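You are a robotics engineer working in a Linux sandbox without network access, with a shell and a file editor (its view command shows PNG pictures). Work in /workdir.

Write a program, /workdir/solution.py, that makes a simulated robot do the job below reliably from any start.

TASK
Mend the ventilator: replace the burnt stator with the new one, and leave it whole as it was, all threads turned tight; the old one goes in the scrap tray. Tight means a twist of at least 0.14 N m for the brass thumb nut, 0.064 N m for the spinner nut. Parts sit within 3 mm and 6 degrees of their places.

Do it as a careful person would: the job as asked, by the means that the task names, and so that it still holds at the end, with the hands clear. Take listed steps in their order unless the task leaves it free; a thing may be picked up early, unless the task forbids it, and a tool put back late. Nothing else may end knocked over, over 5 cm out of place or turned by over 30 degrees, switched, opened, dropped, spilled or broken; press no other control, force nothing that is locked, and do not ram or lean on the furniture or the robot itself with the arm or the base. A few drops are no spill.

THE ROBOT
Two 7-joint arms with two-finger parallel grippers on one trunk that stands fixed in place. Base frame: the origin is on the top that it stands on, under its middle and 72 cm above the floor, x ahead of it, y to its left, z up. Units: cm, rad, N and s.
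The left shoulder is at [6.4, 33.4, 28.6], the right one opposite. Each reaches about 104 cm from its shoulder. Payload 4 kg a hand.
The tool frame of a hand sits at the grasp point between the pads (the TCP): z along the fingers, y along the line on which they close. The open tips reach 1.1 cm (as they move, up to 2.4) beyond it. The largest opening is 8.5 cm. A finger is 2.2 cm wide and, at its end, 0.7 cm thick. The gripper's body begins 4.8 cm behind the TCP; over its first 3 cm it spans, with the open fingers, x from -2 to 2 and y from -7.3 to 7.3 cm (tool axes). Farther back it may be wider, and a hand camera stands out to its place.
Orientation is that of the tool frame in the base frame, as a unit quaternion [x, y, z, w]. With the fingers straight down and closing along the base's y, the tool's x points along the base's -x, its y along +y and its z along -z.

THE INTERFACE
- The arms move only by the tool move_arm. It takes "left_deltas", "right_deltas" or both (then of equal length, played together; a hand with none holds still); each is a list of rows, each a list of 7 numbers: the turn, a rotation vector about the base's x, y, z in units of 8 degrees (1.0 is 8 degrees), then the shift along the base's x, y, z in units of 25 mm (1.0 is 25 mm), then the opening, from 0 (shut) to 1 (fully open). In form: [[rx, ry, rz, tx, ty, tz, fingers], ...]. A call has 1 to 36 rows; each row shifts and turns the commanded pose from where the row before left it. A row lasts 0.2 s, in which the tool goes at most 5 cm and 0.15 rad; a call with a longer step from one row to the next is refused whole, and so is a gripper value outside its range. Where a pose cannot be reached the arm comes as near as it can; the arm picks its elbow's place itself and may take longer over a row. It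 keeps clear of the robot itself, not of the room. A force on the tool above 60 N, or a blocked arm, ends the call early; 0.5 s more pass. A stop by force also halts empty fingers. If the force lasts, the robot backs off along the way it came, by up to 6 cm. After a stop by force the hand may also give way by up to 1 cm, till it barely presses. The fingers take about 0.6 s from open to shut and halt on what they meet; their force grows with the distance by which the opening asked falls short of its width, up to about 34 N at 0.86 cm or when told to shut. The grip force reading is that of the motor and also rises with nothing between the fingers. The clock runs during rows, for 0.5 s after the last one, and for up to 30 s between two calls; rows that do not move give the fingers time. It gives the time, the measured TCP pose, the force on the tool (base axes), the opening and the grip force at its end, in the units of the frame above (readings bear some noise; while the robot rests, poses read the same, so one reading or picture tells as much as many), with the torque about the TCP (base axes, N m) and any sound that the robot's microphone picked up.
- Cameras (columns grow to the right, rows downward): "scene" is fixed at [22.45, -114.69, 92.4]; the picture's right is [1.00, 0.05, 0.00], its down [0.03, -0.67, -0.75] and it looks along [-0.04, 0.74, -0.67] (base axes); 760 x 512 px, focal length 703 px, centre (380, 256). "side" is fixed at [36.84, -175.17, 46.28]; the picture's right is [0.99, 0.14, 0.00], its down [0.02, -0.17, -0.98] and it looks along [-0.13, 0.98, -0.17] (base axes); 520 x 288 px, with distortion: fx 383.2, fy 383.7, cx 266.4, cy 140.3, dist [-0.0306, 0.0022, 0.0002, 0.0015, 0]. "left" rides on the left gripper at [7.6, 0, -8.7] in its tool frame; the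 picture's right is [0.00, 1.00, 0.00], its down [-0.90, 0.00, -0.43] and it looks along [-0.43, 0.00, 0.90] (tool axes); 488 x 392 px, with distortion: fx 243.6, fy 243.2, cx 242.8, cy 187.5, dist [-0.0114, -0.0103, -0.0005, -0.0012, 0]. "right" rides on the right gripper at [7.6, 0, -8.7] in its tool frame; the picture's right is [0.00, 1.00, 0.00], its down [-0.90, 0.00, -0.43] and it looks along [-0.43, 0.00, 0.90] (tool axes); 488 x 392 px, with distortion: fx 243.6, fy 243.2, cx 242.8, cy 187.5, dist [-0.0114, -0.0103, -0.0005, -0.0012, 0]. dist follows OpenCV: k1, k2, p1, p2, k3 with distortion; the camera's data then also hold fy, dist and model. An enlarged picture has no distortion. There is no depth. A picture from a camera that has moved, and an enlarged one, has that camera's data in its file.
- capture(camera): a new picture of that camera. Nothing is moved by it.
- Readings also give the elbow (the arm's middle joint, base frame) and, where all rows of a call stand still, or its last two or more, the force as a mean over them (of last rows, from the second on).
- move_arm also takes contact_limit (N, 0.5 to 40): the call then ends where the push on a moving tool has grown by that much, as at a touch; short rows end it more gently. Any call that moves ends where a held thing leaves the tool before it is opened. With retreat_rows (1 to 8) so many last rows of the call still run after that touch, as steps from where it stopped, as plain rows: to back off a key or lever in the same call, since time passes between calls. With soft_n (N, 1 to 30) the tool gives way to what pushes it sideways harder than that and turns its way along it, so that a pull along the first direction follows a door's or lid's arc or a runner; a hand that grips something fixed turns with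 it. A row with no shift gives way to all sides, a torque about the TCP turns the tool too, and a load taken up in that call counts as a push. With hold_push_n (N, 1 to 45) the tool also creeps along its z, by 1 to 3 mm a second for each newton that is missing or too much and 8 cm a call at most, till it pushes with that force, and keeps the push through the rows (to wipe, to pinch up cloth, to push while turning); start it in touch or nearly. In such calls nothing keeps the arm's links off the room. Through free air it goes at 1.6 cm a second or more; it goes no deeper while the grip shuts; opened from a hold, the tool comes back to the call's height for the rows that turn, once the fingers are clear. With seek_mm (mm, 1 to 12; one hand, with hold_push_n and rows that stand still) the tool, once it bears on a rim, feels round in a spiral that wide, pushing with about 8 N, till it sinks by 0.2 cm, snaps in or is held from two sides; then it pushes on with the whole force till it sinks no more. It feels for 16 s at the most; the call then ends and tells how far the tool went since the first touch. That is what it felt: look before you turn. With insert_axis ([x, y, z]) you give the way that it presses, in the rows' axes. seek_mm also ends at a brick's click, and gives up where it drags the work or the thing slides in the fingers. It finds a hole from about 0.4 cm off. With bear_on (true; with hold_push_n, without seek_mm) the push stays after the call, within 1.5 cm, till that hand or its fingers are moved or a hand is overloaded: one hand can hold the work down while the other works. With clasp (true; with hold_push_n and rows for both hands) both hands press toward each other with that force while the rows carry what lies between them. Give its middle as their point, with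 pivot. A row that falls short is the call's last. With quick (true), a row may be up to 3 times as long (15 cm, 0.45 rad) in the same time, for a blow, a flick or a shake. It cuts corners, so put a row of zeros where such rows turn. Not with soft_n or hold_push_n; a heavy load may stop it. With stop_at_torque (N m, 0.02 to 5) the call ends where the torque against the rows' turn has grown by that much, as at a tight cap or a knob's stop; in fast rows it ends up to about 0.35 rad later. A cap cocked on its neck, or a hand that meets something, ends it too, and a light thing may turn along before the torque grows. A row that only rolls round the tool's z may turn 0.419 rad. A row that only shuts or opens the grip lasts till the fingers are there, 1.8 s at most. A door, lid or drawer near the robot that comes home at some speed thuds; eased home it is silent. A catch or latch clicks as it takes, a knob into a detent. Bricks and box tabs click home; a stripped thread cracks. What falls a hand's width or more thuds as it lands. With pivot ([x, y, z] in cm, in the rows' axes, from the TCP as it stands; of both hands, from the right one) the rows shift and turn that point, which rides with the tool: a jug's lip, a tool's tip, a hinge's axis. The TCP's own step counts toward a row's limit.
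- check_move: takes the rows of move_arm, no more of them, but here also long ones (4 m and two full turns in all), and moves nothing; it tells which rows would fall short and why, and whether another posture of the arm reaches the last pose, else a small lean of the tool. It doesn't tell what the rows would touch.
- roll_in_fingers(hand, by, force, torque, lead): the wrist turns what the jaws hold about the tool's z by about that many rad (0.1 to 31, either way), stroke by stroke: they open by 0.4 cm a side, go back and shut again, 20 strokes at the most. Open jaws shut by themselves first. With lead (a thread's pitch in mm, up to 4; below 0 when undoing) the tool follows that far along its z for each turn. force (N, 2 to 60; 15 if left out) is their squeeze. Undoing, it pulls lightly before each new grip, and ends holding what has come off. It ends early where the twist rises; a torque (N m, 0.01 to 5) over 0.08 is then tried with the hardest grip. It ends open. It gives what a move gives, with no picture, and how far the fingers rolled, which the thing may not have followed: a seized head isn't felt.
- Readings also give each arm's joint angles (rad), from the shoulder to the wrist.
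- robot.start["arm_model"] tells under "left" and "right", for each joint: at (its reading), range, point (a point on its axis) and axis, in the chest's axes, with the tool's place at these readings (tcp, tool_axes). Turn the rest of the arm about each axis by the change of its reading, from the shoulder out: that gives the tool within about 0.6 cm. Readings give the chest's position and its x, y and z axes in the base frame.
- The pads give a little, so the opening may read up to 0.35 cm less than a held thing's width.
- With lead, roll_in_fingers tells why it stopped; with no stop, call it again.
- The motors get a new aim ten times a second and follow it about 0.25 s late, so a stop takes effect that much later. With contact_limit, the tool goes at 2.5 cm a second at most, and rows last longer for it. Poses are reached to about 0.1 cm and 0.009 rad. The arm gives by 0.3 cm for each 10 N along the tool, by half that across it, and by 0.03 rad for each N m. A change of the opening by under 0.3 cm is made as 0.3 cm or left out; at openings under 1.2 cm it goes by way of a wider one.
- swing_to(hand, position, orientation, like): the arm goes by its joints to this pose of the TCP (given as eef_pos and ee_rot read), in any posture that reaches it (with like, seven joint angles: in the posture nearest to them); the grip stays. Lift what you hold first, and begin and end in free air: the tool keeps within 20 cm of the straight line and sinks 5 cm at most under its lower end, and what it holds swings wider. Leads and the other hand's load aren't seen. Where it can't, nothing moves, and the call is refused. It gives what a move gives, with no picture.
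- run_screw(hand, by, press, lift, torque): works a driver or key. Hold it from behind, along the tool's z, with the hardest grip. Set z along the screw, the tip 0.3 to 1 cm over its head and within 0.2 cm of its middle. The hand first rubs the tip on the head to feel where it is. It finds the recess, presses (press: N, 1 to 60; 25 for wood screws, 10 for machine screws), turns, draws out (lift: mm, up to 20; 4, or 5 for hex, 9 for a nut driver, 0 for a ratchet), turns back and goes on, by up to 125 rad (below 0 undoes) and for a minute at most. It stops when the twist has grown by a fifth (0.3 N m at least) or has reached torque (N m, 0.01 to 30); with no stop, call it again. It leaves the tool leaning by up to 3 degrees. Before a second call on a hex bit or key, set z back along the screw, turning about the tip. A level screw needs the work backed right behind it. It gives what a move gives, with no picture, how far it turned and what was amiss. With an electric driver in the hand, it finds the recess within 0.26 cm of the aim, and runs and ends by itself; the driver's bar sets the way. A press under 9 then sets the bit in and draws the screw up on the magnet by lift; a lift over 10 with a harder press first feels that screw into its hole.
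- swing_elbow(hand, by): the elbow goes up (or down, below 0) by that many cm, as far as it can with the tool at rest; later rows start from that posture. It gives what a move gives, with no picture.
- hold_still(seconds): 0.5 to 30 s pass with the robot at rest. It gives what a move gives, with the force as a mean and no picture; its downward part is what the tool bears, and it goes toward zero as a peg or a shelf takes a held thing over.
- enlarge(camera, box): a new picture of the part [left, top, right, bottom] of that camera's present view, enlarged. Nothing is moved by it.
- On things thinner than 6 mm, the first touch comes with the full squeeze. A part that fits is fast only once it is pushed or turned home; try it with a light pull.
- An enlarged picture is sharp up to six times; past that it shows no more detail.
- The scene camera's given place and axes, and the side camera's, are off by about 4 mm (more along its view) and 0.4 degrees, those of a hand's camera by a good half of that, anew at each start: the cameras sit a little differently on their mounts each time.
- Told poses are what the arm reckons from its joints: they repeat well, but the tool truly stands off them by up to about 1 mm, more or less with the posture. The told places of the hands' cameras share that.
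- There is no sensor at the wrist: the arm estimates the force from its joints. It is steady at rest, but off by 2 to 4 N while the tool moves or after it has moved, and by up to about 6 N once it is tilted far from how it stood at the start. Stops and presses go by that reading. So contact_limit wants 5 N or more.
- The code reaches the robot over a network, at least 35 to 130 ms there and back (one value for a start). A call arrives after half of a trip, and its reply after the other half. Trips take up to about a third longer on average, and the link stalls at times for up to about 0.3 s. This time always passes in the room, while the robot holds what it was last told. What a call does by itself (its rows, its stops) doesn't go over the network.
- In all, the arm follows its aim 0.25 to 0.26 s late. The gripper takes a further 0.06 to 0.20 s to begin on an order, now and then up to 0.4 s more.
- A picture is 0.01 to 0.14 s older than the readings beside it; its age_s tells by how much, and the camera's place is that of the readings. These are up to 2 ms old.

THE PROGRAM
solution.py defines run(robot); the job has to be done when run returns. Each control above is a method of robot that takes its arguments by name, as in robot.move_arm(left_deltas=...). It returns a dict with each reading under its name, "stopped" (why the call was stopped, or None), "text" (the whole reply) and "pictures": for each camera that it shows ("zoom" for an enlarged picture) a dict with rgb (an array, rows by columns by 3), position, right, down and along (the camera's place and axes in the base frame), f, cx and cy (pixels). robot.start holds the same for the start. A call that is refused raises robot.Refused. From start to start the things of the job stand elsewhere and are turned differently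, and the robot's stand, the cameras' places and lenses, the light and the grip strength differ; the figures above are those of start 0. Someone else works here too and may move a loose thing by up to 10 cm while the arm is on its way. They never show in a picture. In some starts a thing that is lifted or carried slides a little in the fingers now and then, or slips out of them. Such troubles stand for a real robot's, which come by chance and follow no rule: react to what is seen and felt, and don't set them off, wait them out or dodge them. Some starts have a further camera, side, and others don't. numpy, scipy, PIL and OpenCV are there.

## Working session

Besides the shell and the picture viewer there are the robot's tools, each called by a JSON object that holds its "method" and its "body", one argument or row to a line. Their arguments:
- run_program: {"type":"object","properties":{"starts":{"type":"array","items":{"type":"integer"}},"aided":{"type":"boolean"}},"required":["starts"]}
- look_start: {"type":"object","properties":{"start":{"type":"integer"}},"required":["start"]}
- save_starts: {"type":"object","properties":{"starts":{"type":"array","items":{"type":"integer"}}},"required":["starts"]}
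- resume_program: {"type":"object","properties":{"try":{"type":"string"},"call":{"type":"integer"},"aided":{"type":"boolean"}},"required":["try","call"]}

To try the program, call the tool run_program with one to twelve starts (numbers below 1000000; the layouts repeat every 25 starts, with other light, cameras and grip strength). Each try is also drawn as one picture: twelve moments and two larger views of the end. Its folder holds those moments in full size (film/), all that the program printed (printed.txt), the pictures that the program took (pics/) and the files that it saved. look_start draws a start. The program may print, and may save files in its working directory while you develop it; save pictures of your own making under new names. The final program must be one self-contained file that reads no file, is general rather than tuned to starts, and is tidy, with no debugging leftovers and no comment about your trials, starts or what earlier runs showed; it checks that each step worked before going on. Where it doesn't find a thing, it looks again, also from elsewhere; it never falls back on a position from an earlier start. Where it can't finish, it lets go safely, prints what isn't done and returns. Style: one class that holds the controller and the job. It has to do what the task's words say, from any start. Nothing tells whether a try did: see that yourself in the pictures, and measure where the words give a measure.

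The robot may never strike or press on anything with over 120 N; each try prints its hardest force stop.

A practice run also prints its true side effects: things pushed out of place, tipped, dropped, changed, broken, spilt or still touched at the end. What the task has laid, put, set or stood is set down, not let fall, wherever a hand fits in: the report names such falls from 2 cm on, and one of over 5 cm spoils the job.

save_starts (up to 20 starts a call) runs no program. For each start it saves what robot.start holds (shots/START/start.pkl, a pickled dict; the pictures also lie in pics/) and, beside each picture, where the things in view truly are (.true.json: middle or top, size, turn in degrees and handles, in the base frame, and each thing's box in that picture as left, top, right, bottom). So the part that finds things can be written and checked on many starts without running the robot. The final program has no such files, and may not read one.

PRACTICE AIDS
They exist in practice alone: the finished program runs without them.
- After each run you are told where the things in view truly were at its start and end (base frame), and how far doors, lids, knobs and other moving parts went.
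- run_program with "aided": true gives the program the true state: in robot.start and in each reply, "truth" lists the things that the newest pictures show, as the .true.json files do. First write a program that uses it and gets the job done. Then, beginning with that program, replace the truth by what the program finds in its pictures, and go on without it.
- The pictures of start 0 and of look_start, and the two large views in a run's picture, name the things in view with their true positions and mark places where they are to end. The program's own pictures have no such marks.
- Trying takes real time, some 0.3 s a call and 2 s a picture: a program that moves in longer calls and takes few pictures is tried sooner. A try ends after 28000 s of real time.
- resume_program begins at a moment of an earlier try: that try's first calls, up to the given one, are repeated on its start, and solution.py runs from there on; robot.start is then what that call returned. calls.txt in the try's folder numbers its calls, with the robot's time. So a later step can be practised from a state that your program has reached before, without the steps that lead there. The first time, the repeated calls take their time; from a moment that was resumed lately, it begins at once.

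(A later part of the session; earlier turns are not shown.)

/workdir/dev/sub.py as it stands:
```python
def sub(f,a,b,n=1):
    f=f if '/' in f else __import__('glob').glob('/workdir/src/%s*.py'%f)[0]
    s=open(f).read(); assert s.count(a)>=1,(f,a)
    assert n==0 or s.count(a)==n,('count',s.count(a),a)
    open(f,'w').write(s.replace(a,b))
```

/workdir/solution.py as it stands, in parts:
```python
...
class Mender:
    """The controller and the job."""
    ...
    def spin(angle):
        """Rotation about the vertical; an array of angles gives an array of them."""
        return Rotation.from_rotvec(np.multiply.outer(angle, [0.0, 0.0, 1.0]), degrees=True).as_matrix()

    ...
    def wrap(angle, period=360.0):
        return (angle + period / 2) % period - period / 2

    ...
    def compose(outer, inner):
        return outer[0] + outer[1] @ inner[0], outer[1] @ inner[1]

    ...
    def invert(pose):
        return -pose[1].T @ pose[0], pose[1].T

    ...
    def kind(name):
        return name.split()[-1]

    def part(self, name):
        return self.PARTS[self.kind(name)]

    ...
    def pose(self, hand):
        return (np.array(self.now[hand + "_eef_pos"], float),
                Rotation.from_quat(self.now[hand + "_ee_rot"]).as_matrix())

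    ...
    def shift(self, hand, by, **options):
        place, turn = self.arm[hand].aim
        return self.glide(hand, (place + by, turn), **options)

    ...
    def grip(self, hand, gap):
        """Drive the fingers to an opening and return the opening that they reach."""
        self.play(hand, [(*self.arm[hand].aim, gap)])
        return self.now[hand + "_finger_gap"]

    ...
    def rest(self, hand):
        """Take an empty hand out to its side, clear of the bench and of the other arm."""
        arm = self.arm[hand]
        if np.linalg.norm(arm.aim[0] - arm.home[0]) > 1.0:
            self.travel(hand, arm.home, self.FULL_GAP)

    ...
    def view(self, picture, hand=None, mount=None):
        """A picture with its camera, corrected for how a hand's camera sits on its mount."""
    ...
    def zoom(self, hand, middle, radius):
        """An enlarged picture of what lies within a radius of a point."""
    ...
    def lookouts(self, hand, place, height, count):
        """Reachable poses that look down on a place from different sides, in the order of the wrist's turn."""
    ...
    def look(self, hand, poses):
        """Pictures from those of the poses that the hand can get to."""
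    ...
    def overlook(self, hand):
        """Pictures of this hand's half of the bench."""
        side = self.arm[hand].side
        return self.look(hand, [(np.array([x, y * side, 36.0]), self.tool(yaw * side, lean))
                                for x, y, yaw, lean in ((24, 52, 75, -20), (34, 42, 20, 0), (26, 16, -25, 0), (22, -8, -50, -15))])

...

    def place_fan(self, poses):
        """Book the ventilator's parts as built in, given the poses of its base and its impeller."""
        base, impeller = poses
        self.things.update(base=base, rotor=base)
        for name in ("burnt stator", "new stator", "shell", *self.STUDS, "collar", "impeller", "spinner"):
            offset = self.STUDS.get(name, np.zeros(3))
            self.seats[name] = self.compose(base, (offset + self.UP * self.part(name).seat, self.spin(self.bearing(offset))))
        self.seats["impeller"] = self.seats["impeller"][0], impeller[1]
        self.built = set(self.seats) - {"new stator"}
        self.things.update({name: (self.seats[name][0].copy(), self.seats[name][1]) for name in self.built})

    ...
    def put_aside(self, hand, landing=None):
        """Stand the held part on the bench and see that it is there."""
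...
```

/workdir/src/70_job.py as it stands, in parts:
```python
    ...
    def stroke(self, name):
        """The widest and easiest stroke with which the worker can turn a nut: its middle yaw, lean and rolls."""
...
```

```bash
cd /workdir/dev && python3 - <<'E'
from sub import sub
sub('50','''    def place_fan(self, poses):''','''    def search(self, name):
        """Look for a thing that is not where it was expected: round about there, then everywhere."""
        place = self.things[name][0]
        for hand in (self.worker, self.helper):
            if self.locate(name, self.look(hand, self.lookouts(hand, place, 24.0, 2))):
                return
        for hand in (self.worker, self.helper):
            if self.locate(name, self.overlook(hand)):
                return
        raise RuntimeError("the %s is nowhere to be seen" % name)

    def recover(self, name):
        """Draw the hands back from a part that has slipped, and find it."""
        self.things[name][0][2] = 0.0
        for hand, arm in self.arm.items():
            if arm.aim[0][2] < 24.0:
                self.shift(hand, 5.0 * self.UP, stride=1.5)
        self.search(name)

    def place_fan(self, poses):''')
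s=open('/workdir/src/70_job.py').read()
s+='''
    def give_up(self, reason):
        """Set down what is held, take the hands away and say what is left to do."""
        for hand, arm in self.arm.items():
            try:
                if arm.held:
                    self.put_aside(hand)
                if arm.aim[0][2] < 24.0:
                    self.grip(hand, min(self.FULL_GAP, self.now[hand + "_finger_gap"] + 1.0))
                    self.shift(hand, 8.0 * self.UP, stride=1.0, contact_limit=15)
                self.rest(hand)
            except (RuntimeError, self.Blocked, self.Slipped, self.robot.Refused):
                print("The %s hand could not be taken clear." % hand)
        print("The ventilator is not mended: %s." % reason)


def run(robot):
    mender = Mender(robot)
    try:
        mender.mend()
    except (RuntimeError, Mender.Blocked, Mender.Slipped, robot.Refused) as trouble:
        mender.give_up(trouble)
'''
open('/workdir/src/70_job.py','w').write(s)
E
cat > tap.py <<'E'


# ---------------------------------------------------------------- practice only
import pickle, traceback
NAMES={'spinner':'spinner nut','impeller':'fan impeller','collar':'dust collar','nut':'brass thumb nut','shell':'front motor shell','tray':'scrap tray','rotor':'cage rotor','rear':'rear motor shell'}
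class Tap:
    def __init__(s,robot):
        s.r=robot; s.start=robot.start; s.Refused=robot.Refused; s.n=0; s.f=open('log.txt','w'); s.truth=s.start.get('truth',[]); s.known={}; s.note(s.truth); s.t=0
    def note(s,truth):
        for n in {t['name'] for t in truth}: s.known[n]=[t for t in truth if t['name']==n]
    def say(s,*a):
        print('[%d %.0fs]'%(s.n,s.t),*a); print('#',*a,file=s.f,flush=True)
    def __getattr__(s,fn):
        def call(**k):
            s.n+=1
            try: r=getattr(s.r,fn)(**k)
            except s.Refused as e:
                s.say('REFUSED',fn,str(e)[:200]); raise
            if 'truth' in r: s.truth=r['truth']; s.note(s.truth)
            s.t=r.get('time',s.t)
            h=k.get('hand') or ('left' if 'left_deltas' in k else 'right' if 'right_deltas' in k else None)
            opts={a:(len(b) if 'deltas' in a else b) for a,b in k.items() if a not in('like','orientation')}
            extra=[l[:220] for l in r['text'].split('\n') if l and not l.startswith(('left_','right_','chest','time','every row'))]
            line='%d %.1f %s %s'%(s.n,s.t,fn,opts)
            if h and h+'_eef_pos' in r:
                R=Rotation.from_quat(r[h+'_ee_rot']).as_matrix()
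                line+=' p%s yaw%.0f F%s T%s gap%.2f q%s'%(r[h+'_eef_pos'],Mender.yaw((0,R))+180,r[h+'_force'],r[h+'_wrist_torque'],r[h+'_finger_gap'],np.round(r[h+'_joint angles'],2).tolist())
            print(line,extra or '',file=s.f,flush=True)
            if fn in('move_arm','swing_to','swing_elbow','hold_still') and any(('as was asked' not in e and 'mean' not in e and 'elbow' not in e) for e in extra): s.say('   !',fn,extra)
            return r
        return call
def brief(t): return '%s %s y%.0f t%s'%(t['name'][:9],t.get('centre',t.get('top')),t['yaw'],t.get('tilt'))
class Watched(Mender):
    records=[]
    def keep(s,fn,name,view,**more):
        if view is None: return
        pic=dict(view.picture); pic['rgb']=cv2.imencode('.png',pic['rgb'])[1]
        h=view.hand; held=s.arm[h].held
        s.records.append(dict(fn=fn,name=name,hand=h,picture=pic,mount=s.arm[h].mount.copy(),tool=s.pose(h),gap=s.now[h+'_finger_gap'],call=s.robot.n,truth=s.robot.truth,
            things={n:(p.copy(),t.copy()) for n,(p,t) in s.things.items()},seats={n:(p.copy(),t.copy()) for n,(p,t) in s.seats.items()},built=set(s.built),held=held and dict(vars(held)),**more))
    def snap(s,h):
        v=super().snap(h); s.keep('snap',None,v); return v
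    def true_pose(s,name,near=None,fresh=False):
        key=NAMES.get(s.kind(name),name); ts=[t for t in s.robot.truth if t['name']==key] if fresh else s.robot.known.get(key,[])
        out=[]
        for t in ts:
            yaw=t['yaw']-90; k=s.kind(name)
            if k=='tray':
                c=np.array(t.get('centre',t.get('top')),float); c[2]=0; out.append((c,s.spin(s.wrap(yaw,90)),t)); continue
            c=np.array(t['centre'],float); c[2]=t['foot_top_z'][0]
            if k=='impeller': c=c-s.spin(yaw)@[0.42,0.5,0]
            out.append((c,s.spin(yaw),t))
        if near is not None: out.sort(key=lambda o:np.linalg.norm(o[0]-near))
        return out[0] if out else None
def traced(cls,*names):
    for n in names:
        def wrapper(s,*a,_f=getattr(cls,n),_n=n,**k):
            def fmt(x): return np.round(x,2).tolist() if isinstance(x,(np.ndarray,float)) else tuple(map(fmt,x)) if isinstance(x,tuple) else (x.name,round(x.yaw),x.lean,round(np.ptp(x.rolls))) if isinstance(x,SimpleNamespace) else x
            s.robot.say(_n,*map(fmt,a)); r=_f(s,*a,**k)
            if r is False: s.robot.say('   ',_n,'-> False')
            return r
        setattr(cls,n,wrapper)
traced(Watched,'take','set_down','insert','wind','tighten','comes_off','search','recover','bar_blades','unwind')
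def practise(cls,robot,job='mend'):
    tap=Tap(robot); m=cls(tap)
    try: getattr(m,job)(); tap.say('DONE')
    except Exception as e:
        tap.say('FAILED',repr(e)); print(traceback.format_exc()[-1800:])
    finally:
        pickle.dump(m.records,open('records.pkl','wb')); pickle.dump(dict(bare=m.bare,columns=m.columns,things=m.things,bounds=m.bounds),open('chart.pkl','wb'))
E
cat > aid.py <<'E'
class Aided(Watched):
    def find_fan(s,views):
        c=s.true_pose('burnt stator')[0]*[1,1,0]; return (c,np.eye(3)),(c,s.true_pose('impeller')[1])
    def measure_fan(s,views):
        s.robot.say('mounts',{h:a.mount.round(2).tolist() for h,a in s.arm.items()}); return s.find_fan(views)
    def adopt(s,name,t):
        old=s.things.get(name); p,R=t[:2]
        if s.kind(name)!='tray':
            on=np.linalg.norm((p-s.seats[name][0])[:2])<0.5 and p[2]>1
            (s.built.add if on else s.built.discard)(name)
            if old is not None:
                R=s.spin(s.yaw(old)+s.wrap(s.yaw(t)-s.yaw(old),s.part(name).period)) if s.part(name).period>30 else old[1]
        s.things[name]=(p,R)
    def locate(s,name,views):
        if name in s.things: s.robot.capture(camera='scene')
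        t=s.true_pose(name,s.things[name][0] if name in s.things else None)
        s.robot.say('   locate',name,brief(t[2])); s.adopt(name,t); return True
    def inspect(s,h,name):
        p=s.things[name][0]; part=s.part(name)
        v=s.zoom(h,p+s.UP*part.height/2,part.radius+1.6 if name!='impeller' else 11); s.keep('inspect',name,v)
        t=s.true_pose(name,p,True)
        s.robot.say('   inspect',name,p.round(2),t and brief(t[2]))
        if name=='impeller': s.keep('hub',name,s.zoom(h,p+s.UP*3.0,3.6))
        if not t or np.linalg.norm(t[0]-p)>2 or t[2]['tilt']>8: return False
        s.adopt(name,t); return True
    def inspect_held(s,h):
        held=s.arm[h].held; name=held.name; part=s.part(name); p,R=s.compose(s.pose(h),held.pose)
        v=s.zoom(h,p+s.UP*part.height*0.7,min(part.radius,4.9 if name!='impeller' else 2.2)+1.0); s.keep('held',name,v)
        t=s.true_pose(name,p,True); s.robot.say('   held',name,p.round(2),round(s.yaw((p,R))),t and brief(t[2]))
        if t and t[2]['tilt']>3: return False
        if t and np.linalg.norm(t[0]-p)>0.12: held.pose=s.compose(s.invert(s.pose(h)),(t[0],R))
        return True
    def inspect_seat(s,h,name):
        k=s.kind(name); p=s.seats[name][0].copy(); p[2]=8.8 if k=='nut' else 10.5 if k in('stator','shell') else 13
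        s.keep('seat',name,s.zoom(h,p,6.0 if k in('stator','shell') else 2.2))
        s.robot.say('   seat',name,[brief(t) for t in s.robot.truth if 'rear' in t['name'] or 'rotor' in t['name']])
        t=s.true_pose('rear',None,True)
        if t:
            off=s.STUDS.get(name,np.zeros(3)); s.seats[name][0][:2]=(t[0]+t[1]@off)[:2]
            if k in('stator','shell'): s.seats[name]=(s.seats[name][0],t[1])
        t=s.true_pose('rotor',None,True)
        if name=='impeller' and t: s.seats[name]=(s.seats[name][0],t[1])
        return True
    def inspect_tray(s,h):
        s.keep('tray','tray',s.zoom(h,s.things['tray'][0],11)); t=s.true_pose('tray',None,True); s.robot.say('   tray',t and brief(t[2]))
        if t: s.things['tray']=t[:2]
        return True
    def stop_turning(s,stroke):
        super().stop_turning(stroke)
        if stroke.name=='spinner':
            s.snap(s.worker); s.robot.say([brief(t) for t in s.robot.truth if 'imp' in t['name'] or 'rotor' in t['name'] or 'spin' in t['name']])
            s.things['impeller']=(s.things['impeller'][0],s.true_pose('impeller')[1])
    def mend(s):
        super().mend(); s.robot.capture(camera='scene')
def run(robot): practise(Aided,robot)
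E
cd ..; cat src/*.py dev/tap.py dev/aid.py > solution.py; python3 -c "import solution"
```

```text
(no output)
```

{"method": "run_program", "body": {
  "starts": [0,1,3,9],
  "aided": true
}}

```text
start 0: the program ran to its end; ended at 1208 s after 642 calls; force stops 0; side effects: none; picture: runs/021_start0/film.png
truly, at the start (base frame, cm): rear motor shell middle [19.2, -25.0, 5.0], turned 90.0 degrees; new stator middle [6.7, -45.2, 2.2], turned 171.0 degrees; front motor shell middle [19.2, -25.0, 7.0], turned 90.0 degrees; fan impeller middle [19.6, -24.5, 12.1], turned 90.0 degrees; dust collar middle [19.2, -25.0, 9.5], turned 90.0 degrees; brass thumb nut middle [22.1, -27.9, 8.3], turned 90.0 degrees; brass thumb nut middle [16.3, -22.1, 8.3], turned 90.0 degrees; spinner nut middle [19.2, -25.0, 15.0], turned 90.0 degrees; burnt stator middle [19.2, -25.0, 4.3], turned 90.0 degrees; scrap tray top [20.7, 4.0, 0.4], turned -90.0 degrees
truly, at the end (base frame, cm): rear motor shell middle [19.2, -25.0, 5.0], turned 90.0 degrees; new stator middle [19.2, -25.0, 4.3], turned -90.0 degrees; front motor shell middle [19.2, -25.0, 7.0], turned 90.0 degrees; fan impeller middle [19.3, -24.4, 12.1], turned 124.0 degrees; dust collar middle [19.2, -25.0, 9.5], turned 88.0 degrees; brass thumb nut middle [22.1, -28.0, 8.3], turned -85.0 degrees; brass thumb nut middle [16.3, -22.1, 8.3], turned -136.0 degrees; spinner nut middle [19.2, -25.0, 15.2], turned -151.0 degrees; burnt stator middle [20.7, 4.0, 2.6], turned 90.0 degrees; scrap tray top [20.7, 4.0, 0.4], turned -90.0 degrees; scrap tray middle [20.7, 4.0, 1.3], turned 90.0 degrees; leaflet middle [-20.5, -16.2, 13.3], turned 77.0 degrees
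[625 1190s]    ! move_arm ["left joints allow a turn about the tool's z of: [6.283, -1.222]"]
[626 1192s]    ! move_arm ["left joints allow a turn about the tool's z of: [6.283, -1.222]"]
[626 1192s] insert left 420.0
[628 1194s]    ! move_arm ["left joints allow a turn about the tool's z of: [6.283, -1.222]"]
[630 1196s]    ! move_arm ["left joints allow a turn about the tool's z of: [3.316, -1.047]"]
[631 1197s]    ! swing_elbow ['left hand out of reach, approached as far as the arm can: row 1']
[633 1198s]    held spinner [ 19.18 -25.01  15.14] -90 spinner n [19.2, -25.0, 16.3] y-151 t0
[634 1199s]    ! move_arm ["left joints allow a turn about the tool's z of: [3.316, -1.047]"]
[635 1200s]    ! move_arm ["left joints allow a turn about the tool's z of: [3.491, -1.047]"]
[636 1201s]    ! move_arm ["left joints allow a turn about the tool's z of: [3.316, -1.047]"]
[637 1202s]    ! move_arm ["left joints allow a turn about the tool's z of: [3.491, -1.047]"]
[638 1203s]    ! move_arm ["left joints allow a turn about the tool's z of: [3.491, -1.047]"]
[639 1206s]    ! move_arm ["left joints allow a turn about the tool's z of: [5.76, -0.873]"]
[641 1207s]    inspect spinner [ 19.21 -25.07  14.04] spinner n [19.2, -25.0, 15.2] y-151 t0
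[642 1208s]    ! swing_elbow ['left hand out of reach, approached as far as the arm can: row 1']
[642 1208s] unwind left
[642 1208s]     unwind -> False
[642 1208s] FAILED Blocked('the left arm has no clear way')
Traceback (most recent call last):
  File "solution.py", line 1300, in practise
    try: getattr(m,job)(); tap.say('DONE')
         ~~~~~~~~~~~~~~^^
  File "solution.py", line 1358, in mend
    super().mend(); s.robot.capture(camera='scene')
    ~~~~~~~~~~~~^^
  File "solution.py", line 1210, in mend
    self.screw_on("spinner")
    ~~~~~~~~~~~~~^^^^^^^^^^^
  File "solution.py", line 1095, in screw_on
    stroke = self.start_turning(name)
  File "solution.py", line 1027, in start_turning
    if self.reach_for(name, self.worker, stroke.lean, stroke.yaw):
       ~~~~~~~~~~~~~~^^^^^^^^^^^^^^^^^^^^^^^^^^^^^^^^^^^^^^^^^^^^
  File "solution.py", line 856, in reach_for
    self.travel(hand, self.backed(self.grip_pose(name, expected[0], yaw, lean)), self.opening(name))
    ~~~~~~~~~~~^^^^^^^^^^^^^^^^^^^^^^^^^^^^^^^^^^^^^^^^^^^^^^^^^^^^^^^^^^^^^^^^^^^^^^^^^^^^^^^^^^^^^
  File "solution.py", line 476, in travel
    raise self.Blocked("the %s arm has no clear way" % hand)
<run_path>.Mender.Blocked: the left arm has no clear way

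start 1: the program ran to its end; ended at 1373 s after 694 calls; force stops 0; side effects: none; picture: runs/021_start1/film.png
truly, at the start (base frame, cm): rear motor shell middle [14.2, -10.0, 5.0], turned 90.0 degrees; new stator middle [5.0, -21.4, 2.2], turned 107.0 degrees; front motor shell middle [14.2, -10.0, 7.0], turned 90.0 degrees; fan impeller middle [14.6, -9.5, 12.1], turned 90.0 degrees; dust collar middle [14.2, -10.0, 9.5], turned 90.0 degrees; brass thumb nut middle [17.1, -12.9, 8.3], turned 90.0 degrees; brass thumb nut middle [11.3, -7.1, 8.3], turned 90.0 degrees; spinner nut middle [14.2, -10.0, 15.0], turned 90.0 degrees; burnt stator middle [14.2, -10.0, 4.3], turned 90.0 degrees; scrap tray top [15.7, 19.0, 0.4], turned -90.0 degrees
truly, at the end (base frame, cm): rear motor shell middle [14.2, -10.0, 5.0], turned 90.0 degrees; new stator middle [14.2, -9.9, 4.3], turned 90.0 degrees; cage rotor middle [14.2, -9.9, 7.6], turned 88.0 degrees; front motor shell middle [14.2, -9.9, 7.0], turned 90.0 degrees; fan impeller middle [14.4, -9.3, 12.1], turned 108.0 degrees; dust collar middle [14.2, -9.9, 9.5], turned 90.0 degrees; brass thumb nut middle [17.2, -12.9, 8.3], turned -106.0 degrees; brass thumb nut middle [11.3, -7.0, 8.3], turned -115.0 degrees; spinner nut middle [14.2, -9.9, 15.0], turned -101.0 degrees; burnt stator middle [15.5, 19.1, 2.6], turned 0.0 degrees; scrap tray top [15.7, 19.0, 0.4], turned -90.0 degrees
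 z of: [2.967, -5.236]"]
[663 1277s] tighten ('spinner', 282, 0, 120)
[663 1277s] wind ('spinner', 282, 0, 120) -2.5 0.4
[664 1279s]    ! move_arm ["left joints allow a turn about the tool's z of: [5.236, -2.618]"]
[665 1292s]    ! move_arm ["left joints allow a turn about the tool's z of: [5.236, -2.618]"]
[666 1305s]    ! move_arm ["left joints allow a turn about the tool's z of: [5.236, -2.618]"]
[667 1313s]    ! move_arm ["left joints allow a turn about the tool's z of: [5.236, -2.618]"]
[668 1314s]    ! move_arm ["left joints allow a turn about the tool's z of: [5.061, -2.618]"]
[670 1324s]    ! move_arm ["left joints allow a turn about the tool's z of: [5.061, -2.618]"]
[672 1335s]    ! move_arm ["left joints allow a turn about the tool's z of: [5.061, -2.618]"]
[673 1347s] comes_off ('spinner', 282, 0, 120)
[674 1349s]    ! move_arm ["left joints allow a turn about the tool's z of: [4.189, -3.665]"]
[675 1350s]    ! move_arm ["left joints allow a turn about the tool's z of: [4.189, -3.665]"]
[676 1351s]    ! move_arm ["left joints allow a turn about the tool's z of: [4.189, -3.665]", "stopped in row 6 (left hand): the force on the tool changed by as much as was asked; the commanded pose now lies on the row's line, as far along as the tool got"]
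[677 1352s]    ! move_arm ["left joints allow a turn about the tool's z of: [4.189, -3.665]"]
[678 1353s]    ! move_arm ["left joints allow a turn about the tool's z of: [4.189, -3.665]"]
[678 1353s]     comes_off -> False
[679 1355s]    ! move_arm ["right joints allow a turn about the tool's z of: [3.491, -5.411]"]
[680 1356s]    ! swing_elbow ['right hand out of reach, approached as far as the arm can: row 1']
[682 1359s]    ! move_arm ["right joints allow a turn about the tool's z of: [3.84, -4.712]"]
[683 1360s]    ! swing_elbow ['right hand out of reach, approached as far as the arm can: row 1']
[685 1362s]    ! move_arm ["right joints allow a turn about the tool's z of: [4.189, -2.967]"]
[686 1363s]    ! move_arm ["left joints allow a turn about the tool's z of: [4.189, -3.665]"]
[687 1365s]    ! move_arm ["left joints allow a turn about the tool's z of: [4.014, -3.142]"]
[689 1366s] ['cage roto [14.2, -9.9, 7.6] y88 t0', 'fan impel [14.4, -9.3, 12.1] y108 t0', 'spinner n [14.2, -9.9, 15.0] y-101 t0']
[691 1370s]    ! move_arm ["left joints allow a turn about the tool's z of: [4.014, -4.014]"]
[693 1372s]    ! move_arm ["left joints allow a turn about the tool's z of: [2.967, -4.189]"]
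[694 1372s] DONE

start 3: the program ran to its end; ended at 1291 s after 722 calls; force stops 0; side effects: fan impeller on the floor; picture: runs/021_start3/film.png
truly, at the start (base frame, cm): rear motor shell middle [19.2, 25.0, 5.0], turned 90.0 degrees; new stator middle [1.8, 12.5, 2.2], turned 166.0 degrees; cage rotor middle [19.2, 25.0, 7.6], turned 90.0 degrees; front motor shell middle [19.2, 25.0, 7.0], turned 90.0 degrees; fan impeller middle [19.6, 25.5, 12.1], turned 90.0 degrees; dust collar middle [19.2, 25.0, 9.5], turned 90.0 degrees; brass thumb nut middle [22.2, 22.0, 8.3], turned 90.0 degrees; brass thumb nut middle [16.3, 27.9, 8.3], turned 90.0 degrees; spinner nut middle [19.2, 25.0, 15.0], turned 90.0 degrees; burnt stator middle [19.2, 25.0, 4.3], turned 90.0 degrees; scrap tray top [20.7, 54.0, 0.4], turned -90.0 degrees; scrap tray middle [20.7, 54.0, 1.3], turned 90.0 degrees
truly, at the end (base frame, cm): 
w 1']
[691 1240s]    locate new stator new stato [20.1, 8.1, 2.2] y-131 t180
[691 1240s]     take -> False
[691 1240s] take new stator left 0 -41.0
[692 1242s]    ! swing_elbow ['right hand out of reach, approached as far as the arm can: row 1']
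[694 1247s]    ! move_arm ["right joints allow a turn about the tool's z of: [5.585, -1.571]"]
[696 1252s]    ! move_arm ["right joints allow a turn about the tool's z of: [4.189, -2.967]"]
[697 1253s]    ! swing_elbow ['right hand out of reach, approached as far as the arm can: row 1']
[699 1256s]    ! move_arm ["left joints allow a turn about the tool's z of: [4.538, -4.189]"]
[701 1259s]    ! move_arm ["left joints allow a turn about the tool's z of: [5.061, -3.665]"]
[703 1260s]    inspect new stator [20.1  8.1  0. ] None
[703 1260s] search new stator
[705 1263s]    ! move_arm ["left joints allow a turn about the tool's z of: [4.538, -4.189]"]
[707 1266s]    ! move_arm ["left joints allow a turn about the tool's z of: [2.967, -3.316]"]
[708 1267s]    ! swing_elbow ['right hand out of reach, approached as far as the arm can: row 1']
[710 1270s]    ! move_arm ["right joints allow a turn about the tool's z of: [2.618, -4.538]"]
[711 1272s]    ! swing_elbow ['right hand out of reach, approached as far as the arm can: row 1']
[713 1275s]    ! move_arm ["right joints allow a turn about the tool's z of: [0.175, -6.283]"]
[717 1284s]    ! move_arm ["right joints allow a turn about the tool's z of: [4.363, -2.793]"]
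[718 1287s]    ! move_arm ["right joints allow a turn about the tool's z of: [6.109, -1.222]"]
[719 1290s]    ! swing_elbow ['right hand out of reach, approached as far as the arm can: row 1']
[722 1291s]    locate new stator new stato [20.1, 8.1, 2.2] y-131 t180
[722 1291s]     take -> False
[722 1291s] FAILED RuntimeError('handling the new stator failed again and again')
Traceback (most recent call last):
  File "solution.py", line 1300, in practise
    try: getattr(m,job)(); tap.say('DONE')
         ~~~~~~~~~~~~~~^^
  File "solution.py", line 1358, in mend
    super().mend(); s.robot.capture(camera='scene')
    ~~~~~~~~~~~~^^
  File "solution.py", line 1204, in mend
    self.install("new stator")
    ~~~~~~~~~~~~^^^^^^^^^^^^^^
  File "solution.py", line 1190, in install
    self.attempts(name, step)
    ~~~~~~~~~~~~~^^^^^^^^^^^^
  File "solution.py", line 1120, in attempts
    raise RuntimeError("handling the %s failed again and again" % name)
RuntimeError: handling the new stator failed again and again

start 9: the program ran to its end; ended at 1494 s after 770 calls; force stops 0; side effects: none; picture: runs/021_start9/film.png
truly, at the start (base frame, cm): rear motor shell middle [9.2, -15.0, 5.0], turned 90.0 degrees; new stator middle [-6.2, -40.8, 2.2], turned 127.0 degrees; front motor shell middle [9.2, -15.0, 7.0], turned 90.0 degrees; fan impeller middle [9.6, -14.5, 12.1], turned 90.0 degrees; dust collar middle [9.2, -15.0, 9.5], turned 90.0 degrees; brass thumb nut middle [12.1, -18.0, 8.3], turned 90.0 degrees; brass thumb nut middle [6.2, -12.1, 8.3], turned 90.0 degrees; spinner nut middle [9.2, -15.0, 15.0], turned 90.0 degrees; burnt stator middle [9.2, -15.0, 4.3], turned 90.0 degrees; scrap tray top [10.7, 14.0, 0.4], turned -90.0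 degrees
truly, at the end (base frame, cm): rear motor shell middle [9.2, -14.9, 5.0], turned 90.0 degrees; new stator middle [9.2, -14.9, 4.3], turned -180.0 degrees; cage rotor middle [9.2, -14.9, 7.6], turned 87.0 degrees; front motor shell middle [9.2, -14.9, 7.0], turned 90.0 degrees; fan impeller middle [9.4, -14.3, 12.1], turned 108.0 degrees; dust collar middle [9.2, -14.9, 9.5], turned 89.0 degrees; brass thumb nut middle [12.1, -17.9, 8.3], turned -110.0 degrees; brass thumb nut middle [6.2, -12.0, 8.3], turned -123.0 degrees; spinner nut middle [9.2, -14.9, 15.0], turned -26.0 degrees; burnt stator middle [10.6, 14.1, 2.6], turned 0.0 degrees; scrap tray top [10.7, 14.0, 0.4], turned -90.0 degrees
s z of: [2.967, -5.585]"]
[741 1401s]    ! swing_elbow ['right hand out of reach, approached as far as the arm can: row 1']
[742 1404s]    ! move_arm ["right joints allow a turn about the tool's z of: [3.142, -5.236]"]
[742 1404s] tighten ('spinner', 276, 0, 120)
[742 1404s] wind ('spinner', 276, 0, 120) -2.5 0.4
[743 1406s]    ! move_arm ["left joints allow a turn about the tool's z of: [5.061, -2.443]"]
[744 1419s]    ! move_arm ["left joints allow a turn about the tool's z of: [5.061, -2.443]"]
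[745 1432s]    ! move_arm ["left joints allow a turn about the tool's z of: [5.061, -2.443]"]
[746 1441s]    ! move_arm ["left joints allow a turn about the tool's z of: [5.061, -2.443]"]
[747 1442s]    ! move_arm ["left joints allow a turn about the tool's z of: [5.061, -2.443]"]
[749 1452s]    ! move_arm ["left joints allow a turn about the tool's z of: [5.061, -2.443]"]
[750 1467s] comes_off ('spinner', 276, 0, 120)
[751 1468s]    ! move_arm ["left joints allow a turn about the tool's z of: [4.014, -3.491]"]
[752 1469s]    ! move_arm ["left joints allow a turn about the tool's z of: [4.014, -3.491]"]
[753 1472s]    ! move_arm ["left joints allow a turn about the tool's z of: [4.014, -3.491]", "stopped in row 7 (left hand): the force on the tool changed by as much as was asked; the commanded pose now lies on the row's line, as far along as the tool got"]
[754 1472s]    ! move_arm ["left joints allow a turn about the tool's z of: [4.014, -3.491]"]
[755 1474s]    ! move_arm ["left joints allow a turn about the tool's z of: [4.014, -3.491]"]
[755 1474s]     comes_off -> False
[756 1476s]    ! move_arm ["right joints allow a turn about the tool's z of: [3.665, -5.585]"]
[758 1480s]    ! move_arm ["right joints allow a turn about the tool's z of: [4.189, -2.967]"]
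[759 1480s]    ! move_arm ["left joints allow a turn about the tool's z of: [4.014, -3.491]"]
[760 1483s]    ! move_arm ["left joints allow a turn about the tool's z of: [4.014, -3.491]"]
[762 1484s] ['cage roto [9.2, -14.9, 7.6] y87 t0', 'fan impel [9.4, -14.3, 12.1] y108 t0', 'spinner n [9.2, -14.9, 15.0] y-26 t0']
[763 1485s]    ! swing_elbow ['left hand out of reach, approached as far as the arm can: row 1']
[765 1488s]    ! move_arm ["left joints allow a turn about the tool's z of: [4.014, -4.014]"]
[767 1491s]    ! move_arm ["left joints allow a turn about the tool's z of: [3.142, -4.014]"]
[769 1494s]    ! move_arm ["left joints allow a turn about the tool's z of: [2.967, -4.189]"]
[770 1494s] DONE
```

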